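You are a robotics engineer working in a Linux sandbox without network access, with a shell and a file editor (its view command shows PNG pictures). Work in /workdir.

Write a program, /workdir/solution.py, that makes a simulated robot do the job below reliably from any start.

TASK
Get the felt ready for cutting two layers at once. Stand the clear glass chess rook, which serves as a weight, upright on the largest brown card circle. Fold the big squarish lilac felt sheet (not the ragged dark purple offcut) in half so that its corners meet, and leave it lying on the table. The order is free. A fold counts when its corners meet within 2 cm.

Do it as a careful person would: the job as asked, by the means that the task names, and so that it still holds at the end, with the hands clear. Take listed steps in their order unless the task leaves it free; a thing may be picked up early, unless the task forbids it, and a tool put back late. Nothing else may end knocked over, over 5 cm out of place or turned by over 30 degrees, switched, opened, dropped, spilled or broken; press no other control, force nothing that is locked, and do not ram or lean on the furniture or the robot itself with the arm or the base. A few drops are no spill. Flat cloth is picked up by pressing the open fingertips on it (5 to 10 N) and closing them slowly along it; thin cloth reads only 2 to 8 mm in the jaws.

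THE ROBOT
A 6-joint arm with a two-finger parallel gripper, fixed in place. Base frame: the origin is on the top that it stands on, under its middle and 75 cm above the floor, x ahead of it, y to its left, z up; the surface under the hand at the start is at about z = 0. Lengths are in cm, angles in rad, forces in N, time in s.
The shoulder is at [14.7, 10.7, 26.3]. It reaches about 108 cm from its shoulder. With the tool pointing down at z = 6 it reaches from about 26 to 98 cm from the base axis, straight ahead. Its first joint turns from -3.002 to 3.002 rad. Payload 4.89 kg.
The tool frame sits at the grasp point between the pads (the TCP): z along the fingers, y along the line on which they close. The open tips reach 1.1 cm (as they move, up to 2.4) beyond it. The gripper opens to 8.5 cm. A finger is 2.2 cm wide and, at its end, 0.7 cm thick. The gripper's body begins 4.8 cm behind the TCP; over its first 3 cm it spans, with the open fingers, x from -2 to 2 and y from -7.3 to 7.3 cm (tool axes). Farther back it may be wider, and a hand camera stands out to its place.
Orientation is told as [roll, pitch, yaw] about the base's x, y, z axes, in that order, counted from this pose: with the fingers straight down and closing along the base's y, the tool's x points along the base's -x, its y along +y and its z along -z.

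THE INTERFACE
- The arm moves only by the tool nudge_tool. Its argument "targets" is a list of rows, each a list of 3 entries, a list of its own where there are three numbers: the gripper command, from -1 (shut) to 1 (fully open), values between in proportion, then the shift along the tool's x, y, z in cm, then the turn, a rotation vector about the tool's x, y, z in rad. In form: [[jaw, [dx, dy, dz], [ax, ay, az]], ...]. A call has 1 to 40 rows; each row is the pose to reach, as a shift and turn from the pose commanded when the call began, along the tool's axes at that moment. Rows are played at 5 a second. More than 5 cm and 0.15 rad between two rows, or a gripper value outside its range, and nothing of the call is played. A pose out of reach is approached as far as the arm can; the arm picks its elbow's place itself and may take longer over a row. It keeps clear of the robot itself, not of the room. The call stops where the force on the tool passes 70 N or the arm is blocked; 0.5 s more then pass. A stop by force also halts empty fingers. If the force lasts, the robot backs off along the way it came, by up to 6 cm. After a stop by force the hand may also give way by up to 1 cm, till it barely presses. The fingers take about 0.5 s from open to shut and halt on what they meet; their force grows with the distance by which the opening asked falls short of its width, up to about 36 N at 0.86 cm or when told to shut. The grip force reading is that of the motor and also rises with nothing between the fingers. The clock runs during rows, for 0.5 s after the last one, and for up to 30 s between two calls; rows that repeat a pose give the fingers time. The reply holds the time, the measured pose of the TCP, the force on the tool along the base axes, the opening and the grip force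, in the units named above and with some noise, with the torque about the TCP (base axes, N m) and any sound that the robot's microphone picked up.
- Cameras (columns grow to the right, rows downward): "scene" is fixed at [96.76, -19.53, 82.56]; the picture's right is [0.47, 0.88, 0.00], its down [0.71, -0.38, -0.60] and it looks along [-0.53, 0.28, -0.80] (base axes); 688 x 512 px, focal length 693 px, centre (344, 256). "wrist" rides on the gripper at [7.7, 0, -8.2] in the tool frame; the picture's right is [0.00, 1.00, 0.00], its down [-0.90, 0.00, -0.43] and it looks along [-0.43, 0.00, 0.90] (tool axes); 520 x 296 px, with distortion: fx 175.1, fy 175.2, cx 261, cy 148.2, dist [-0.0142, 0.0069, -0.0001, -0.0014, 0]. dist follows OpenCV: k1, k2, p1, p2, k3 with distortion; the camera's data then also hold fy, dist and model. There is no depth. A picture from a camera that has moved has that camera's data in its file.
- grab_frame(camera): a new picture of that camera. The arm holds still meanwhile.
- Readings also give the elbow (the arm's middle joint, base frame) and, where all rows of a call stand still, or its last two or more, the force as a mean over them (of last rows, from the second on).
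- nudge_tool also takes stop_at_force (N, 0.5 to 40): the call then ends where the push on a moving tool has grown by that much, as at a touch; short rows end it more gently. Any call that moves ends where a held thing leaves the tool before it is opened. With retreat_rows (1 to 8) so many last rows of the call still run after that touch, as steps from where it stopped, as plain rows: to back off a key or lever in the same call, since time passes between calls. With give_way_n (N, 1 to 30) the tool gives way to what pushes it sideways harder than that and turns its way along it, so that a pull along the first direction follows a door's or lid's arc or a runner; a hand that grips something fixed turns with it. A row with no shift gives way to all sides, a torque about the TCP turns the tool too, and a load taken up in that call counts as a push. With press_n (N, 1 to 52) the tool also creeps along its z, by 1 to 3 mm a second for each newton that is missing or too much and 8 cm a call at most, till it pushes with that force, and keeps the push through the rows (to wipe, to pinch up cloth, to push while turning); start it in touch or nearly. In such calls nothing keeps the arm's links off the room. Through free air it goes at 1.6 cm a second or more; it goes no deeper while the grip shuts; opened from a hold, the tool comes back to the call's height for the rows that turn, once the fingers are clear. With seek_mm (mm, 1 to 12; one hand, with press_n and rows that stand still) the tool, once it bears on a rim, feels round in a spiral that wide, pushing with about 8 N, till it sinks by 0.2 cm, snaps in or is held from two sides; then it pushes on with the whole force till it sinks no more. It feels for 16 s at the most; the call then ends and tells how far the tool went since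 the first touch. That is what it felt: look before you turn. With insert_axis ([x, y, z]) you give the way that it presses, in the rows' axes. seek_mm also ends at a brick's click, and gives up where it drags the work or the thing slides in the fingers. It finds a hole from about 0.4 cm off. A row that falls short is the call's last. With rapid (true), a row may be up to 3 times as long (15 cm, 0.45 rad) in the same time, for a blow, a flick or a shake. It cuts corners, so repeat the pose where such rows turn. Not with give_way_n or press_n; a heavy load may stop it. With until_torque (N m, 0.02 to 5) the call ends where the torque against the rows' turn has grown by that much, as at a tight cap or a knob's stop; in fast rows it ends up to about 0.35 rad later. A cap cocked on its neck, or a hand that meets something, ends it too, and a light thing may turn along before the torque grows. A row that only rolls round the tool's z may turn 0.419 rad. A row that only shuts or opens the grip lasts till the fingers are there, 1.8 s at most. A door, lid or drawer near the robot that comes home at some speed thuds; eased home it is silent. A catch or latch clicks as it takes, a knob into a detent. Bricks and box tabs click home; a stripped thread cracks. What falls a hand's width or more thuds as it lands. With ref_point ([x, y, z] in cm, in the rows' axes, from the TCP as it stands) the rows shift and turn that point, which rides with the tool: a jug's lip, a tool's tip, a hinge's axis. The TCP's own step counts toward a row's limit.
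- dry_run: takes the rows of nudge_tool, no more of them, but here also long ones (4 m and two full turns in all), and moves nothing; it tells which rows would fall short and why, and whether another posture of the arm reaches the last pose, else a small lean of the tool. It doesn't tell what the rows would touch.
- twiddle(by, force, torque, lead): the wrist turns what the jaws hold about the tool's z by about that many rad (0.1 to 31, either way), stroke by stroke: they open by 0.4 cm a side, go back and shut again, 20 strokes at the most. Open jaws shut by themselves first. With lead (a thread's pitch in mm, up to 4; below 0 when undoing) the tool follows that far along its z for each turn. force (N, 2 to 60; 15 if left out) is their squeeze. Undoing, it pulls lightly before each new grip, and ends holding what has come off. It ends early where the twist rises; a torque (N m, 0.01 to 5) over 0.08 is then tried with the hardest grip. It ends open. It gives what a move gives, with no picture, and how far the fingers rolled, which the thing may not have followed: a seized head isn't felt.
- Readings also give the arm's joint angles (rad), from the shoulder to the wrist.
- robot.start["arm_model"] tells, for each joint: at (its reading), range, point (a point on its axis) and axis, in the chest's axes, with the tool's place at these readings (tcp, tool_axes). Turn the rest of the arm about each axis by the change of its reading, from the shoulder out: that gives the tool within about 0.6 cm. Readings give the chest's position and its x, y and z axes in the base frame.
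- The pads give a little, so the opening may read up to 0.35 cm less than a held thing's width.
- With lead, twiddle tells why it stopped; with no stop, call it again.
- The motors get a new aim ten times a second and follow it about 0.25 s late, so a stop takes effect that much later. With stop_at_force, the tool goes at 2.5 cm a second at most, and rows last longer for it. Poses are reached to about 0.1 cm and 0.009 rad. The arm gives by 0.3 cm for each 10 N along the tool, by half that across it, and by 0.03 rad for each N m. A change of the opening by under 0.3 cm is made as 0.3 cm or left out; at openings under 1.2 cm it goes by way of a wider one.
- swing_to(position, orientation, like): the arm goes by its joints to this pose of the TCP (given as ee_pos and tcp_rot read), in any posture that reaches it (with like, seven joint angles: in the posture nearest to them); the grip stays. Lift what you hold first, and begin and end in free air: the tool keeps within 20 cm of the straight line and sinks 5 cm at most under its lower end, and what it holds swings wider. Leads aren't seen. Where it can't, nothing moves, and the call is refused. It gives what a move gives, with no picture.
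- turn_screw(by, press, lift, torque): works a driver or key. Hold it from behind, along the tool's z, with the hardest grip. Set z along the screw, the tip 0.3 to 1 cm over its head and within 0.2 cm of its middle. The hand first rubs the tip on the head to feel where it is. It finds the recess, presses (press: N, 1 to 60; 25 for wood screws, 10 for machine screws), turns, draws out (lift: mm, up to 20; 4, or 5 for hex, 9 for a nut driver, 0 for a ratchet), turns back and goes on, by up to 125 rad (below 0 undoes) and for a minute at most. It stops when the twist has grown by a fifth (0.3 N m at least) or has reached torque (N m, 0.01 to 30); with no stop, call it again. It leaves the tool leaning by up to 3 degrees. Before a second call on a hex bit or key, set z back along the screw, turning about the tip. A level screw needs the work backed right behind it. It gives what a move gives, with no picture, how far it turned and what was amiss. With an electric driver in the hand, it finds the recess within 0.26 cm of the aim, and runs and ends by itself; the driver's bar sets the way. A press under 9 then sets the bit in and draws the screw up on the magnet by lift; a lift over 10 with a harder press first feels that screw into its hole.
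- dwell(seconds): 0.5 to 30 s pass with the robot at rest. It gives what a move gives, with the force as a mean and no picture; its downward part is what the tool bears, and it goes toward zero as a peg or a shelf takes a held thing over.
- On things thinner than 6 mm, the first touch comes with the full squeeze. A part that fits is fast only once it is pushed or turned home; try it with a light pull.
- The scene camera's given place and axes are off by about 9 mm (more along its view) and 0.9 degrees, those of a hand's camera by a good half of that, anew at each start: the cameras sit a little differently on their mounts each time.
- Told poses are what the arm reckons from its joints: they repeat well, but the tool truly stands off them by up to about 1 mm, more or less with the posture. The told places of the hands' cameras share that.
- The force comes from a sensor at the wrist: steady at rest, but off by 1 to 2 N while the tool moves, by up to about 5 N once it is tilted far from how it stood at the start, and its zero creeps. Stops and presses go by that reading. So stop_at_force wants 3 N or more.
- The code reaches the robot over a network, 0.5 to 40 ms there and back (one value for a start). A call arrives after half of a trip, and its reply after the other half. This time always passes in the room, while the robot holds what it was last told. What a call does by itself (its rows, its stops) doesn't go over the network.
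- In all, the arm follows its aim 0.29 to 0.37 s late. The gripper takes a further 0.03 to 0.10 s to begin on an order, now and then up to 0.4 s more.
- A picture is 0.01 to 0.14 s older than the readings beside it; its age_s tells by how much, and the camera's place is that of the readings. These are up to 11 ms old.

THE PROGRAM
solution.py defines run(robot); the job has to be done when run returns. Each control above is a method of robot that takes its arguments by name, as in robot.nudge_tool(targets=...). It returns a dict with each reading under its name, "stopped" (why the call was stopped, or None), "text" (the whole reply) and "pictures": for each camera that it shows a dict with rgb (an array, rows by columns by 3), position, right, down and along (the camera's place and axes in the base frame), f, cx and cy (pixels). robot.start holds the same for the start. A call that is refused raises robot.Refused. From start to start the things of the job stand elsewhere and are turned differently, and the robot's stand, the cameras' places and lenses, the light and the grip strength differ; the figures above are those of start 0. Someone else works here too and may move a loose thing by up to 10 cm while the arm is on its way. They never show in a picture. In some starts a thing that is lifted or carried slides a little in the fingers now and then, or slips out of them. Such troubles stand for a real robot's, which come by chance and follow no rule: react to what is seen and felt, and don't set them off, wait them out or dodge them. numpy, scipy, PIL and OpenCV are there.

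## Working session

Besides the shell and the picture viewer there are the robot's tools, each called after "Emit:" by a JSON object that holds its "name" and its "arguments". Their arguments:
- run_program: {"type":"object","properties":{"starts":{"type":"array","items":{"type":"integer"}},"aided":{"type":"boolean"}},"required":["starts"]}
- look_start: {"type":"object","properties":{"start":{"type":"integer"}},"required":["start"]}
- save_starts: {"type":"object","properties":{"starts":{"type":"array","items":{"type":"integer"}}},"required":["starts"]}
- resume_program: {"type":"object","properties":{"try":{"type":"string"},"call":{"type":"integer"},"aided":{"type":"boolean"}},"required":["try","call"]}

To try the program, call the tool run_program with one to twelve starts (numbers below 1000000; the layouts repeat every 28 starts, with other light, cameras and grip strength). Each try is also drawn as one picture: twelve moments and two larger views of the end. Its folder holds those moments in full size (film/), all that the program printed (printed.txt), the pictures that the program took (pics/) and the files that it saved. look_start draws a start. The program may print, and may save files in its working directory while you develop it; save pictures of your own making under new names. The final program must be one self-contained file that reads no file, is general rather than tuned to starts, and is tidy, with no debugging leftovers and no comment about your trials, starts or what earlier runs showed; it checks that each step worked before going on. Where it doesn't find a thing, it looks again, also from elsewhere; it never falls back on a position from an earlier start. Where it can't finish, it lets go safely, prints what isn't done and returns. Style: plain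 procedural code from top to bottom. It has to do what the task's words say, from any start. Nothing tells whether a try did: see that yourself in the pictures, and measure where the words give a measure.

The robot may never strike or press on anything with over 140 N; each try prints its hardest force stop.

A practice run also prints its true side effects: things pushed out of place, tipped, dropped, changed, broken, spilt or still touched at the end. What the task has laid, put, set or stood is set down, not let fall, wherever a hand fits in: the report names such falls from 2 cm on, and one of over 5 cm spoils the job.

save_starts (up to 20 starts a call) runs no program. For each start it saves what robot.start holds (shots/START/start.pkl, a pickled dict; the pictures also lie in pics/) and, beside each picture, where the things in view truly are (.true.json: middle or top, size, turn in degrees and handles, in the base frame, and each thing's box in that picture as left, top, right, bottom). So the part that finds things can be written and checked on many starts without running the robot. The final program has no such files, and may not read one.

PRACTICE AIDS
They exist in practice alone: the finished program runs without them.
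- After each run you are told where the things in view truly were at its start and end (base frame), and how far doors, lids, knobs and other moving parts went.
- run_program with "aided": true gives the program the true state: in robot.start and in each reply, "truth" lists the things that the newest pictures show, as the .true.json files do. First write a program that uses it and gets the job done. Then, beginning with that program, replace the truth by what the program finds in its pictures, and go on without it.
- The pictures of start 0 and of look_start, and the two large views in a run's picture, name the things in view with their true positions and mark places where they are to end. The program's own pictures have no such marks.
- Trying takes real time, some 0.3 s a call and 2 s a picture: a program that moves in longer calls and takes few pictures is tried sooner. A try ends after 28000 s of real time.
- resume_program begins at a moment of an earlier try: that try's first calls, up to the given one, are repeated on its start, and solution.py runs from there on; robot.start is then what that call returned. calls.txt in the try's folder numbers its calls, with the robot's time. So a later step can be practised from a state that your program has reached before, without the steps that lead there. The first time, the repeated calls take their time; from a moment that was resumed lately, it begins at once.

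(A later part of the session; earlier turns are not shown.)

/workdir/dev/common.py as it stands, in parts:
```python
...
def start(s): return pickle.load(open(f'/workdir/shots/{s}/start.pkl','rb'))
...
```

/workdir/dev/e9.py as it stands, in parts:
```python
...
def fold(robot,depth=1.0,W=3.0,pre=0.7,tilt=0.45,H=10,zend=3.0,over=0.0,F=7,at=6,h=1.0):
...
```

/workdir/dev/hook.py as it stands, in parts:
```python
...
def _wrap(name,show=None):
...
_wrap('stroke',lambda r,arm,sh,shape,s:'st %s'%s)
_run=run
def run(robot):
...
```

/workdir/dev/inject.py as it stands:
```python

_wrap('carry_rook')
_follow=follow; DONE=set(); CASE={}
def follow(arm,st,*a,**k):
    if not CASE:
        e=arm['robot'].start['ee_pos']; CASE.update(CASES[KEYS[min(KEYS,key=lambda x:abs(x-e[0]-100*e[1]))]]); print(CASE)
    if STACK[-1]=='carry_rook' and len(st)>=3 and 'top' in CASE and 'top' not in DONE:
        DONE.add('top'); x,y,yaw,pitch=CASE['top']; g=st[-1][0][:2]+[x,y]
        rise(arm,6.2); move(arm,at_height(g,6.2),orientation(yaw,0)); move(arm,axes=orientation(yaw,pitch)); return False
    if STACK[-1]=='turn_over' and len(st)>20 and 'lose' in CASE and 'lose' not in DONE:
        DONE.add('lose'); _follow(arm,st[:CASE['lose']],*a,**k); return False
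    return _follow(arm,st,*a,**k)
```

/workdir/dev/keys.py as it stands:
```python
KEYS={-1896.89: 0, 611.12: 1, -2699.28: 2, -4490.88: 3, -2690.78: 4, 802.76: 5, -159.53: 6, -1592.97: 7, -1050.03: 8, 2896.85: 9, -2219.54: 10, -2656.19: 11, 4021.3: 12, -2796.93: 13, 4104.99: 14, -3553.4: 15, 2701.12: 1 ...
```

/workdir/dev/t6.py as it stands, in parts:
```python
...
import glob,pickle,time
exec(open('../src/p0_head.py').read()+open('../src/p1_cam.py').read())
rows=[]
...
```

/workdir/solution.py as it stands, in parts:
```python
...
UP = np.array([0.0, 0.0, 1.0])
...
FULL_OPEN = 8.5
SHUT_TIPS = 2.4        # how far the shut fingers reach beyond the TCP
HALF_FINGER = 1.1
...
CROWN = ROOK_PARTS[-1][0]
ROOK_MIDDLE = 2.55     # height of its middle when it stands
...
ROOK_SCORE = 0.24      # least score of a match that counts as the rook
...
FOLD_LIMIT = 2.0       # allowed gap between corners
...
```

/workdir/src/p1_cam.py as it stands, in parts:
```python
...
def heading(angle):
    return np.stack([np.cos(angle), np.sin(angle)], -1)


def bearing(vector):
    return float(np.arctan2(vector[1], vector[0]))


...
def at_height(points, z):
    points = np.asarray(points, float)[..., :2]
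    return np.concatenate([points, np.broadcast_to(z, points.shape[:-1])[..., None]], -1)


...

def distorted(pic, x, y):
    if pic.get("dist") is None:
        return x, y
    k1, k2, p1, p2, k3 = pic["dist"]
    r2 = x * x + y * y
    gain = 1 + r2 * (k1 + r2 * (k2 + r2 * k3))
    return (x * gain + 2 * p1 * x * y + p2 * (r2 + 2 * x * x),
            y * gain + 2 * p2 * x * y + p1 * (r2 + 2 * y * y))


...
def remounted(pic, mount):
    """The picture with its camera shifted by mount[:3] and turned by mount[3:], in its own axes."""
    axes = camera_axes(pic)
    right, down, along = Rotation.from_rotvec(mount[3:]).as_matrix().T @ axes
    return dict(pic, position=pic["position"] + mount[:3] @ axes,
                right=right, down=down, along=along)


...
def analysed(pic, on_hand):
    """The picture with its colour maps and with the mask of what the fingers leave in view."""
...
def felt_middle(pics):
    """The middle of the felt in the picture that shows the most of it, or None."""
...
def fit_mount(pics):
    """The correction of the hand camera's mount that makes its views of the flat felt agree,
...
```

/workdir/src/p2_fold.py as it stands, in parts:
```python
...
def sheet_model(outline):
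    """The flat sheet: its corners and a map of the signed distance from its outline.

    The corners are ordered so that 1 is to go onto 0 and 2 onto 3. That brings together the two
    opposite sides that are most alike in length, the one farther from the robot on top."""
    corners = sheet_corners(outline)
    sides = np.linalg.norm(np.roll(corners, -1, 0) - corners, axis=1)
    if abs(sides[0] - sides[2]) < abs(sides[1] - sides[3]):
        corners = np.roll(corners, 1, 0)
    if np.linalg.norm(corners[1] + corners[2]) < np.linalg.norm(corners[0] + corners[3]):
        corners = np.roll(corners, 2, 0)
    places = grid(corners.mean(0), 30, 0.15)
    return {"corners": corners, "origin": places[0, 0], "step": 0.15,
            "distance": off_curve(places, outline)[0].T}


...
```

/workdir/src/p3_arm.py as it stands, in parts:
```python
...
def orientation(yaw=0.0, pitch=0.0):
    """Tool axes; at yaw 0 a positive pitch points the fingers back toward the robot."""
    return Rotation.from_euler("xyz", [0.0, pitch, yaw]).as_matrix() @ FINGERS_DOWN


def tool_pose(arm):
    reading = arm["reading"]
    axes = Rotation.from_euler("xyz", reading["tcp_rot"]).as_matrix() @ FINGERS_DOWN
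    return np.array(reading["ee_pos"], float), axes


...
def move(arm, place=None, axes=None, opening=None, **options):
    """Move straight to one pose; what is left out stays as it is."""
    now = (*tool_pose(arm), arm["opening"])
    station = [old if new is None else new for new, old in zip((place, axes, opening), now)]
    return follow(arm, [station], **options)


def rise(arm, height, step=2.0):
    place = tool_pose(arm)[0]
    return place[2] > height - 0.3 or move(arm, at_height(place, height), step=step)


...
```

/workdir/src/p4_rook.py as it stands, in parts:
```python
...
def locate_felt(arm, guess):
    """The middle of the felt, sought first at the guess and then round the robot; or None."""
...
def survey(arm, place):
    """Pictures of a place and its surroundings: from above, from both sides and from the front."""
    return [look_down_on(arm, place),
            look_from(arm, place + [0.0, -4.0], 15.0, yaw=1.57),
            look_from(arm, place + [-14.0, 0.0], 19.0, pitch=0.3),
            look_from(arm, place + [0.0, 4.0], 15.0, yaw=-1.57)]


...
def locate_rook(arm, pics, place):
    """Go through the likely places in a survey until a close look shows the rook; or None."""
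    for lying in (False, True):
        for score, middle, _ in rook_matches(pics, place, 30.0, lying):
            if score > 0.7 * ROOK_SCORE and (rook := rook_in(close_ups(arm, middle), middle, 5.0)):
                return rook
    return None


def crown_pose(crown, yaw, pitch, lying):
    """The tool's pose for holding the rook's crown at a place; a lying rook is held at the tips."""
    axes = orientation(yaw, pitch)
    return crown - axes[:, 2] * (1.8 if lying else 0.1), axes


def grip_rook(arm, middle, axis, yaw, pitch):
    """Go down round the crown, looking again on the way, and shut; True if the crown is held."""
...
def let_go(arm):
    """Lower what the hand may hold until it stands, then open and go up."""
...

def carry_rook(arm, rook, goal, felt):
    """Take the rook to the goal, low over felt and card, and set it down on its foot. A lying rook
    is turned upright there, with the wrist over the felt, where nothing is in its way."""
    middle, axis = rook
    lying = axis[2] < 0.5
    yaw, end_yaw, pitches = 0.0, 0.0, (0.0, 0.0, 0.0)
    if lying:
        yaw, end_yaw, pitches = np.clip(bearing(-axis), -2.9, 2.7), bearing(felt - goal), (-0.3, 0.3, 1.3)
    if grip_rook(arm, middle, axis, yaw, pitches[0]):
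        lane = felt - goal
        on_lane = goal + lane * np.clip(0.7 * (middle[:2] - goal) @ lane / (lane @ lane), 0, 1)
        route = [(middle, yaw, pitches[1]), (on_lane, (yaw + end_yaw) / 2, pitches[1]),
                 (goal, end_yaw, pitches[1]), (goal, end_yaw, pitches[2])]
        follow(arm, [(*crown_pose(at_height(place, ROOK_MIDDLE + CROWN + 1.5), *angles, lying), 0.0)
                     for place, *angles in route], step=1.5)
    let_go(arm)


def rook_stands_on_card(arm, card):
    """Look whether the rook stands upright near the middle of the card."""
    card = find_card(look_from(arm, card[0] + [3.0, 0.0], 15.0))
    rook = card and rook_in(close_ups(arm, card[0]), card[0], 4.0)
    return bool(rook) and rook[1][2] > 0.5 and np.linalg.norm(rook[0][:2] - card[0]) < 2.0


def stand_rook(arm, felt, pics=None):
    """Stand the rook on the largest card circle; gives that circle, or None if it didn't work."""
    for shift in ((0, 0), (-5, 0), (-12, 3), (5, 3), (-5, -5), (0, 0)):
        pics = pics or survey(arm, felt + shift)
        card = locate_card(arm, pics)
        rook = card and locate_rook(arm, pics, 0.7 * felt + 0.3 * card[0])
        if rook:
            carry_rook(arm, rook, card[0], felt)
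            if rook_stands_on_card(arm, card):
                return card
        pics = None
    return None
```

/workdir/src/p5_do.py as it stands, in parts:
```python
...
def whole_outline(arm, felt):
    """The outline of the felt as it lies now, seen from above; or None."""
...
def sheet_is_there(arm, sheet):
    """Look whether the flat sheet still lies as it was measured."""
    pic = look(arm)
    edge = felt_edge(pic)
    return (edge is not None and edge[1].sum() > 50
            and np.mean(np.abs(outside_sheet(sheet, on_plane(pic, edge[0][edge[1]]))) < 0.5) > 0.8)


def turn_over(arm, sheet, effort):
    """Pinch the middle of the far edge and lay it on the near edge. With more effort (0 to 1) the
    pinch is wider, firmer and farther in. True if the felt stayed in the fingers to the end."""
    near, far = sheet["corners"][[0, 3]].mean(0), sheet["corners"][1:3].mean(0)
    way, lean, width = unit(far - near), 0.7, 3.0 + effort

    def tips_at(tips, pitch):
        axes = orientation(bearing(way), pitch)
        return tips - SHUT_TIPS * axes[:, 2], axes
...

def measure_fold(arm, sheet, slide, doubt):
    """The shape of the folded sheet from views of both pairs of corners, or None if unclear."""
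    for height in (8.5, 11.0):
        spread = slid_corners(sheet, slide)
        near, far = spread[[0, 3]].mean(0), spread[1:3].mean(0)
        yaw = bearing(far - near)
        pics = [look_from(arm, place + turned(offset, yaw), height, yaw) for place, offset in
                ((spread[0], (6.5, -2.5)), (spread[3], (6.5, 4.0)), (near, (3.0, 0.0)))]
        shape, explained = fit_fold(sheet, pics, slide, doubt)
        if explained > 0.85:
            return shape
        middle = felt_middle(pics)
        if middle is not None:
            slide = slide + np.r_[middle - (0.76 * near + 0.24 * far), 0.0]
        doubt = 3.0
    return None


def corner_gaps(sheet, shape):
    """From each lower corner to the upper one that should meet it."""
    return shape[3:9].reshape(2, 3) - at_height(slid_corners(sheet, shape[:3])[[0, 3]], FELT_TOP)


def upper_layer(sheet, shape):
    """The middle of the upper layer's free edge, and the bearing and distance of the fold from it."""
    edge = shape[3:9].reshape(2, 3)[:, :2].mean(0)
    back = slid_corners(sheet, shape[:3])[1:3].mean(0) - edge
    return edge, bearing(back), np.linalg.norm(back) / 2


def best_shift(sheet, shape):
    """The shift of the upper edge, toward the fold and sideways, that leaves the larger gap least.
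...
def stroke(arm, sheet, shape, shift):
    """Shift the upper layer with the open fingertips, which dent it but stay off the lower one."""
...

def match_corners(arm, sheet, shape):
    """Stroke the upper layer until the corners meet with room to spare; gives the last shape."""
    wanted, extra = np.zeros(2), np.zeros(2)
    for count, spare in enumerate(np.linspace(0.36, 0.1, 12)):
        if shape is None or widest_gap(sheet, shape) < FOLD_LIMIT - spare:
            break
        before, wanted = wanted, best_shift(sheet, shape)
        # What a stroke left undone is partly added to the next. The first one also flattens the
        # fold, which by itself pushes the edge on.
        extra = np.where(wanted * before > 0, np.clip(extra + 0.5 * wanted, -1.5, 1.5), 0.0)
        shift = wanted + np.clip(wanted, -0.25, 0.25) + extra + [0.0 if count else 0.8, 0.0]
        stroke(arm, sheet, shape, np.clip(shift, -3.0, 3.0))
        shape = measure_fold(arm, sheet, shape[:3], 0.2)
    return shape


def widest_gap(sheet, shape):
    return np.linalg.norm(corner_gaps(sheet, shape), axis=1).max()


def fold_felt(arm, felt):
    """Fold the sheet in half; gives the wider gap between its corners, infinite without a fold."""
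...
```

```bash
cd /workdir; python3 - <<'E'
s=open('src/p5_do.py').read()
a=s.index('def turn_over'); b=s.index('def measure_fold')
s=s[:a]+'''def tips_pose(tips, yaw, pitch):
    axes = orientation(yaw, pitch)
    return tips - SHUT_TIPS * axes[:, 2], axes


def pinch(arm, place, axes, width, force):
    """From above this pose, press the fingertips on the felt and shut; True if felt is held."""
    move(arm, opening=width)
    move(arm, place + 0.8 * UP, step=1.5)
    move(arm, place - UP, step=0.2, stop_at_force=3)
    press = {"press_n": force, "insert_axis": (axes.T @ -UP).tolist()}
    move(arm, hold=3, **press)
    if not move(arm, opening=0.0, step=0.3, hold=5, **press):
        move(arm, hold=5, **press)
    return arm["reading"]["opening"] > 0.07


def turn_over(arm, sheet, effort):
    """Pinch the middle of the far edge and lay it on the near edge. With more effort (0 to 1) the
    pinch is wider, firmer and farther in. True if the felt stayed in the fingers to the end.

    The hand leans outward at first, as far as the arm reaches, and inward at the end, so that it
    turns with the edge and doesn't shove the sheet along."""
    near, far = sheet["corners"][[0, 3]].mean(0), sheet["corners"][1:3].mean(0)
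    yaw, width = bearing(far - near), 3.0 + 0.5 * effort
    for lean in (0.7, 0.55, 0.4, 0.2):
        inset = 0.8 + 0.6 * effort + HALF_FINGER * np.cos(lean)
        begin = at_height(far - inset * heading(yaw), HALF_FINGER * np.sin(lean))
        place, axes = tips_pose(begin, yaw, lean)
        above = place + at_height(0.5 * heading(yaw), 4.0)
        move(arm, above, axes, FULL_OPEN, hold=1)
        if has_reached(arm, above, axes):
            break
    else:
        return False
    if not sheet_is_there(arm, sheet):
        return False

    arc = []
    for angle in np.linspace(0.1, np.pi, 30):
        tips = begin + (at_height(near, 3.0) - begin) * (1 - np.cos(angle)) / 2
        tips[2] += 0.44 * np.linalg.norm(far - near) * np.sin(angle)
        arc.append((*tips_pose(tips, yaw, np.interp(angle, [0, 1.6], [lean, -0.45])), 0.0))
    held = pinch(arm, place, axes, width, 7 + 2 * effort) and follow(arm, arc, step=2.5)
    move(arm, opening=width, step=0.6)
    rise(arm, 9.5, step=1.0)
    return held


'''+s[b:]
a=s.index('def match_corners')
s=s[:a]+'''def match_corners(arm, sheet):
    """Stroke the upper layer until the corners meet with room to spare.
    Gives the wider gap that is left, or None if no fold can be made out."""
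    shape = measure_fold(arm, sheet, np.zeros(3), 1.5)
    wanted, extra = np.zeros(2), np.zeros(2)
    for count, spare in enumerate(np.linspace(0.36, 0.1, 12)):
        if shape is None or widest_gap(sheet, shape) < FOLD_LIMIT - spare:
            break
        # A stroke goes a little too far, for the felt springs back, and farther if the last one
        # fell short. The first one also flattens the fold, which by itself pushes the edge on.
        before, wanted = wanted, best_shift(sheet, shape)
        extra = np.where(wanted * before > 0, np.clip(extra + 0.6 * wanted, -1.5, 1.5), 0.0)
        shift = wanted + np.sign(wanted) * [0.2, 0.05] + extra + [0.0 if count else 0.9, 0.0]
        stroke(arm, sheet, shape, np.clip(shift, -3.0, 3.0))
        shape = measure_fold(arm, sheet, shape[:3], 0.2)
    return None if shape is None else widest_gap(sheet, shape)


def fold_felt(arm, felt):
    """Fold the sheet in half, anew whenever it lies flat again.
    Gives the wider gap between its corners; that is infinite without a fold."""
    sheet = None
    for effort in (0.0, 0.0, 0.5, 1.0, 0.5, 1.0, 0.0, 1.0):
        outline = whole_outline(arm, felt)
        if outline is None:
            break
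        if sheet is None or area_of(outline) > 0.85 * sheet["area"]:
            sheet, felt = sheet_model(outline), outline.mean(0)
            if not turn_over(arm, sheet, effort):
                continue
        gap = match_corners(arm, sheet)
        if gap is not None:
            return gap
    return np.inf


# ---------------------------------------------------------------- the job

def first_survey(arm):
    """Find the felt, survey it and calibrate the hand camera on it.
    Gives the felt's middle and the survey's pictures, or None twice."""
    felt = felt_middle([analysed(pic, name == "wrist")
                        for name, pic in arm["robot"].start["pictures"].items()])
    for _ in range(3):
        felt = locate_felt(arm, felt)
        if felt is not None:
            pics = survey(arm, felt)
            mount, disagreement = fit_mount(pics)
            if disagreement < 0.2:
                arm["mount"] = mount
                return felt, [remounted(pic, mount) for pic in pics]
    return None, None


def run(robot):
    arm = {"robot": robot, "reading": robot.start, "opening": FULL_OPEN, "mount": np.zeros(6)}
    card, gap = None, np.inf
    try:
        felt, pics = first_survey(arm)
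        # The rook goes first, because it may be standing on the felt.
        if felt is not None:
            card = stand_rook(arm, felt, pics)
        if card:
            gap = fold_felt(arm, felt)
            if not rook_stands_on_card(arm, card):
                card = stand_rook(arm, felt)
    except robot.Refused as refusal:
        print("The robot refused a move:", refusal)
    let_go(arm)
    move(arm, at_height(tool_pose(arm)[0], 22.0), orientation(), FULL_OPEN)
    print("The rook stands on the large card circle." if card
          else "Not done: the rook is not standing on the large card circle.")
    print(f"The felt is folded; its corners meet within {gap:.1f} cm." if gap < FOLD_LIMIT
          else "Not done: the felt is not folded with its corners meeting.")
'''
s=s.replace('''def upper_layer(''','''def widest_gap(sheet, shape):
    return np.linalg.norm(corner_gaps(sheet, shape), axis=1).max()


def upper_layer(''')
open('src/p5_do.py','w').write(s)

s=open('src/p3_arm.py').read()
s=s.replace('''def follow(''','''def has_reached(arm, place, axes):
    now, frame = tool_pose(arm)
    return np.linalg.norm(now - place) < 0.6 and Rotation.from_matrix(frame.T @ axes).magnitude() < 0.06


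def follow(''')
open('src/p3_arm.py','w').write(s)

s=open('src/p1_cam.py').read()
s=s.replace('''def distorted(''','''def area_of(polygon):
    return cv2.contourArea(polygon.astype(np.float32))


def distorted(''')
open('src/p1_cam.py','w').write(s)
s=open('src/p2_fold.py').read()
s=s.replace('''{"corners": corners, "origin"''','''{"corners": corners, "area": area_of(outline), "origin"''')
open('src/p2_fold.py','w').write(s)

s=open('src/p4_rook.py').read()
s=s.replace('score > 0.7 * ROOK_SCORE','score > 0.5 * ROOK_SCORE')
a=s.index('def carry_rook'); b=s.index('def rook_stands_on_card')
s=s[:a]+'''def carry_rook(arm, rook, goal, felt):
    """Take the rook to the goal, low over felt and card, and set it down on its foot; True if it
    was held all the way. A lying rook is turned upright there, with the wrist over the felt."""
    middle, axis = rook
    lying = axis[2] < 0.5
    if lying:
        yaw, end_yaw = np.clip(bearing(-axis), -2.9, 2.7), bearing(felt - goal)
        pitch, way_pitch, end_pitch = -0.3, 0.3, 1.3
    else:
        yaw = end_yaw = pitch = way_pitch = end_pitch = 0.0
    lane = felt - goal
    on_lane = goal + lane * np.clip(0.7 * (middle[:2] - goal) @ lane / (lane @ lane), 0, 1)
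    route = [(*crown_pose(at_height(place, ROOK_MIDDLE + CROWN + 1.5), *angles, lying), 0.0)
             for place, *angles in ((middle, yaw, way_pitch), (on_lane, yaw / 2, way_pitch),
                                    (goal, end_yaw, way_pitch), (goal, end_yaw, end_pitch))]
    carried = grip_rook(arm, middle, axis, yaw, pitch) and follow(arm, route, step=1.5)
    let_go(arm)
    return carried


'''+s[b:]
s=s.replace('''        if rook:
            carry_rook(arm, rook, card[0], felt)
            if rook_stands_on_card(arm, card):
                return card
''','''        if rook and carry_rook(arm, rook, card[0], felt) and rook_stands_on_card(arm, card):
            return card
''').replace('((0, 0), (-5, 0), (-12, 3), (5, 3), (-5, -5), (0, 0))','((0, 0), (-5, 0), (-12, 3), (6, 3), (-5, -5), (-12, 0), (0, 6), (0, 0))')
open('src/p4_rook.py','w').write(s)
h=open('dev/hook.py').read().replace("_run=run","_wrap('pinch',lambda r,arm,*a:'pinch %.2f'%arm['reading']['opening'])\n_wrap('has_reached',lambda r,*a:not r and 'UNREACHED')\n_run=run")
open('dev/hook.py','w').write(h)
E
(cat src/p*.py dev/hook.py dev/keys.py; echo "CASES={26:dict(top=(26,0,2.6,0.9),lose=26),24:dict(top=(26,0,2.4,0.85),lose=19),27:dict(top=(24,-5,-1.6,0.9),lose=28)}"; cat dev/inject.py) > solution.py
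```

```text
(no output)
```

Emit:
{"name": "run_program", "arguments": {"starts": [24,26,27], "aided": true}}

```text
start 24: the program ran to its end; ended at 218 s after 116 calls; force stops 0; side effects: none; picture: runs/017_start24/film.png
truly, at the start (base frame, cm): glass chess rook middle [69.9, -0.4, 2.6], turned 73.0 degrees; large card circle middle [40.0, 0.0, 0.0], its own corners [[34.3, -5.7, 0.0], [45.7, -5.7, 0.0], [45.7, 5.7, 0.0], [34.3, 5.7, 0.0]], 100% lying open; lilac felt sheet middle [67.0, 1.0, 0.1], its own corners [[56.0, -8.6, 0.1], [77.7, -10.6, 0.2], [80.1, 10.2, 0.1], [53.6, 9.4, 0.1]], 100% lying open; craft table top [41.0, -30.8, 0.0], turned 0.0 degrees; thread spool middle [62.7, -16.3, 2.4], turned 0.0 degrees; thread spool middle [57.7, -16.3, 2.4], turned 0.0 degrees; pencil pot middle [46.5, -16.0, 4.5], turned 0.0 degrees; wooden spool tray middle [61.0, -18.5, 1.1], turned 2.0 degrees; thread spool middle [60.5, -20.7, 2.4], turned 0.0 degrees; thread spool middle [65.5, -20.7, 2.4], turned 0.0 degrees; thread spool middle [55.5, -20.7, 2.4], turned 0.0 degrees; button tin lid middle [78.5, -18.0, 3.6], turned 0.0 degrees; button tin middle [78.5, -18.0, 1.9], turned 0.0 degrees; button middle [71.3, -28.3, 0.9], turned 30.0 degrees; button dish middle [72.0, -29.5, 1.2], turned 0.0 degrees; button middle [73.4, -29.5, 0.9], turned 0.0 degrees
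truly, at the end (base frame, cm): glass chess rook middle [39.5, 0.0, 2.5], turned -112.0 degrees; large card circle middle [40.1, 0.0, 0.0], its own corners [[34.5, -5.9, 0.0], [45.9, -5.6, 0.0], [45.6, 5.9, 0.0], [34.2, 5.6, 0.0]], 100% lying open; lilac felt sheet middle [63.2, 1.2, 1.1], its own corners [[58.0, -8.4, 0.1], [57.6, -9.6, 1.0], [57.3, 10.9, 0.3], [56.4, 9.7, 0.1]], 52% lying open; craft table top [41.0, -30.8, 0.0], turned 0.0 degrees; pencil pot middle [46.5, -16.0, 4.5], turned 0.0 degrees; framed magnet board middle [32.0, -24.5, 6.4], turned 0.0 degrees; thread spool middle [57.7, -16.3, 2.4], turned 0.0 degrees; thread spool middle [55.5, -20.7, 2.4], turned 0.0 degrees; thread spool middle [62.7, -16.3, 2.4], turned 0.0 degrees; thread spool middle [60.5, -20.7, 2.4], turned 0.0 degrees; wooden spool tray middle [61.0, -18.5, 1.1], turned 2.0 degrees; thread spool middle [65.5, -20.7, 2.4], turned 0.0 degrees; pincushion middle [21.6, -31.1, 1.7], turned 0.0 degrees
truly, parts that move: presser foot lever turns from 0 (shut) to 60 (open) degrees: 0 at the start, 0 to 0 on the way, 0 at the end; presser foot slides from 0 (shut) to 9 (open) mm: 0 at the start, 0 to 0 on the way, 0 at the end; needle bar slides from 0 (shut) to 28 (open) mm: 0 at the start, 0 to 0 on the way, 0 at the end
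{'top': (26, 0, 2.4, 0.85), 'lose': 19}
cal 0.04 | R0.43/0.02@70.0,-0.3 | R0.52@70.1,-0.4 | R0.48 | R0.67 | grip True 2.05 | R0.08/0.06@65.0,0.5 | L0.44/0.18@66.3,-0.3 | R0.12@65.7,0.5 | L0.48@66.5,-0.2 | L0.52 | L0.31 | grip True 2.12 | R0.57@39.5,0.0 | oncard True | pinch 0.37 | turn False | pinch 0.32 | turn True | q0.98 [1.65 3.21] | st [-1.25 -0.4 ] | q1.00 [1.75 0.99] | st [0.3 0.3] | q1.00 [1.52 1.57] | R0.60@39.6,0.0 | oncard True | The rook stands on the large card circle.
The felt is folded; its corners meet within 1.6 cm.

start 26: the program ran to its end; ended at 226 s after 137 calls; force stops 0; side effects: none; picture: runs/017_start26/film.png
truly, at the start (base frame, cm): glass chess rook middle [57.0, 8.0, 2.6], turned -20.0 degrees; large card circle middle [40.0, 0.0, 0.0], its own corners [[34.3, -5.7, 0.0], [45.7, -5.7, 0.0], [45.7, 5.7, 0.0], [34.3, 5.7, 0.0]], 100% lying open; lilac felt sheet middle [66.9, 1.0, 0.1], its own corners [[55.9, -8.6, 0.1], [77.5, -10.7, 0.2], [80.1, 10.2, 0.1], [53.6, 9.4, 0.1]], 100% lying open; craft table top [41.0, -30.8, 0.0], turned 0.0 degrees; pencil pot middle [46.5, -16.0, 4.5], turned 0.0 degrees; thread spool middle [55.5, -20.7, 2.4], turned 0.0 degrees; framed magnet board middle [32.0, -24.5, 6.4], turned 0.0 degrees; thread spool middle [60.5, -20.7, 2.4], turned 0.0 degrees; brass pattern weight middle [38.1, -29.0, 0.5], turned 14.0 degrees; wooden stuffing stick middle [54.7, -41.5, 0.9], turned -18.0 degrees; thread spool middle [57.7, -16.3, 2.4], turned 0.0 degrees; dome magnet middle [28.8, -26.1, 4.1], turned 0.0 degrees; thread spool middle [65.5, -20.7, 2.4], turned 0.0 degrees; small card circle middle [51.1, -45.4, 0.3], its own corners [[49.7, -46.8, 0.3], [52.5, -46.8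, 0.3], [52.5, -44.1, 0.3], [49.7, -44.1, 0.3]], 100% lying open; bead-head pin middle [23.2, -30.1, 5.8], turned 0.0 degrees; thread spool middle [62.7, -16.3, 2.4], turned 0.0 degrees
truly, at the end (base frame, cm): glass chess rook middle [40.1, -0.1, 2.5], turned 170.0 degrees; large card circle middle [40.0, 0.0, 0.0], its own corners [[34.3, -5.7, 0.0], [45.7, -5.7, 0.0], [45.7, 5.7, 0.0], [34.3, 5.7, 0.0]], 100% lying open; lilac felt sheet middle [61.6, 0.8, 1.1], its own corners [[57.3, -9.2, 0.1], [57.7, -10.6, 0.1], [54.9, 9.9, 0.2], [54.0, 8.7, 0.1]], 52% lying open; craft table top [41.0, -30.8, 0.0], turned 0.0 degrees; pencil pot middle [46.5, -16.0, 4.5], turned 0.0 degrees; framed magnet board middle [32.0, -24.5, 6.4], turned 0.0 degrees; thread spool middle [57.7, -16.3, 2.4], turned 0.0 degrees; dome magnet middle [28.8, -26.1, 4.1], turned 0.0 degrees; thread spool middle [55.5, -20.7, 2.4], turned 0.0 degrees; crystal magnet middle [26.1, -26.2, 2.8], turned 0.0 degrees; bead-head pin middle [23.5, -28.3, 4.8], turned 0.0 degrees; bead-head pin middle [23.4, -29.3, 5.4], turned 0.0 degrees; thread spool middle [62.7, -16.3, 2.4], turned 0.0 degrees; bead-head pin middle [23.2, -30.1, 5.8], turned 0.0 degrees; brass pattern weight middle [38.1, -29.0, 0.5], turned 14.0 degrees; thread spool middle [60.5, -20.7, 2.4], turned 0.0 degrees
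{'top': (26, 0, 2.6, 0.9), 'lose': 26}
cal 0.06 | R0.32/0.06@56.9,8.1 | R0.39@56.9,8.0 | R0.43 | R0.59 | grip True 2.05 | R0.06/0.04@64.8,0.4 | L0.35/0.12@66.4,-0.4 | R0.09@64.1,1.0 | L0.38@66.5,-0.2 | L0.39 | L0.26 | grip True 2.07 | R0.42@39.8,-0.0 | oncard True | pinch 0.28 | turn False | q0.99 [2.08 5.35] | st [-2.6 -1. ] | q1.00 [1.38 3.86] | st [-3.   -1.09] | q1.00 [2.39 0.91] | st [1.2  0.65] | q1.00 [1.62 1.76] | st [-0.9   0.13] | q1.00 [1.67 1.75] | st [-1.32  0.16] | q1.00 [1.68 1.6 ] | R0.40@39.8,0.1 | oncard True | The rook stands on the large card circle.
The felt is folded; its corners meet within 1.7 cm.

start 27: the program ran to its end; ended at 331 s after 208 calls; force stops 0; side effects: none; picture: runs/017_start27/film.png
truly, at the start (base frame, cm): glass chess rook middle [72.2, 3.7, 2.6], turned -15.0 degrees; large card circle middle [40.0, 0.0, 0.0], its own corners [[34.3, -5.7, 0.0], [45.7, -5.7, 0.0], [45.7, 5.7, 0.0], [34.3, 5.7, 0.0]], 100% lying open; lilac felt sheet middle [67.1, 1.0, 0.1], its own corners [[56.0, -8.5, 0.1], [77.6, -10.7, 0.2], [80.3, 10.1, 0.1], [53.8, 9.5, 0.1]], 100% lying open; craft table top [41.0, -30.8, 0.0], turned 0.0 degrees
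truly, at the end (base frame, cm): glass chess rook middle [40.0, -0.1, 2.5], turned 169.0 degrees; large card circle middle [40.0, 0.0, 0.0], its own corners [[34.3, -5.7, 0.0], [45.7, -5.7, 0.0], [45.7, 5.7, 0.0], [34.3, 5.7, 0.0]], 100% lying open; lilac felt sheet middle [61.3, 1.1, 1.2], its own corners [[56.9, -8.8, 0.1], [56.1, -9.7, 0.1], [55.2, 10.9, 0.2], [54.3, 9.2, 0.1]], 51% lying open; craft table top [41.0, -30.8, 0.0], turned 0.0 degrees; pencil pot middle [46.5, -16.0, 4.5], turned 0.0 degrees; framed magnet board middle [32.0, -24.5, 6.4], turned 0.0 degrees; thread spool middle [57.7, -16.3, 2.4], turned 0.0 degrees; thread spool middle [55.5, -20.7, 2.4], turned 0.0 degrees; thread spool middle [62.7, -16.3, 2.4], turned 0.0 degrees; brass pattern weight middle [38.1, -29.0, 0.5], turned 14.0 degrees; thread spool middle [60.5, -20.7, 2.4], turned 0.0 degrees; wooden spool tray middle [61.0, -18.5, 1.1], turned 2.0 degrees; thread spool middle [65.5, -20.7, 2.4], turned 0.0 degrees; pincushion middle [21.6, -31.1, 1.7], turned 0.0 degrees
{'top': (24, -5, -1.6, 0.9), 'lose': 28}
cal 0.05 | R0.43/0.02@72.0,3.7 | R0.45@72.0,3.7 | R0.55 | R0.59 | grip True 2.04 | R0.18/0.00@63.7,-3.1 | R0.08@63.9,-3.2 | L0.44@63.5,-5.0 | L0.59 | L0.44 | grip True 2.11 | R0.52@39.9,-0.0 | oncard True | pinch 0.44 | turn False | q1.00 [0.8  5.96] | st [-1.95 -2.15] | q1.00 [0.9  2.81] | st [-0.84 -1.57] | q1.00 [0.72 2.87] | st [-1.48 -2.06] | q1.00 [0.69 2.93] | st [-1.95 -2.45] | q1.00 [0.78 2.7 ] | st [-2.21 -2.35] | q1.00 [0.94 2.54] | st [-2.05 -2.35] | q1.00 [0.98 2.5 ] | st [-2.05 -2.3 ] | q1.00 [1.01 2.43] | st [-1.95 -2.3 ] | q1.00 [1.07 2.32] | st [-1.85 -2.25] | q1.00 [1.02 2.34] | st [-1.95 -2.25] | q1.00 [1.1  2.17] | st [-1.85 -2.15] | q1.00 [1.15 2.06] | st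 [-1.75 -2.15] | q1.00 [1.23 1.98] | R0.52@39.7,-0.1 | oncard True | The rook stands on the large card circle.
The felt is folded; its corners meet within 2.0 cm.
```

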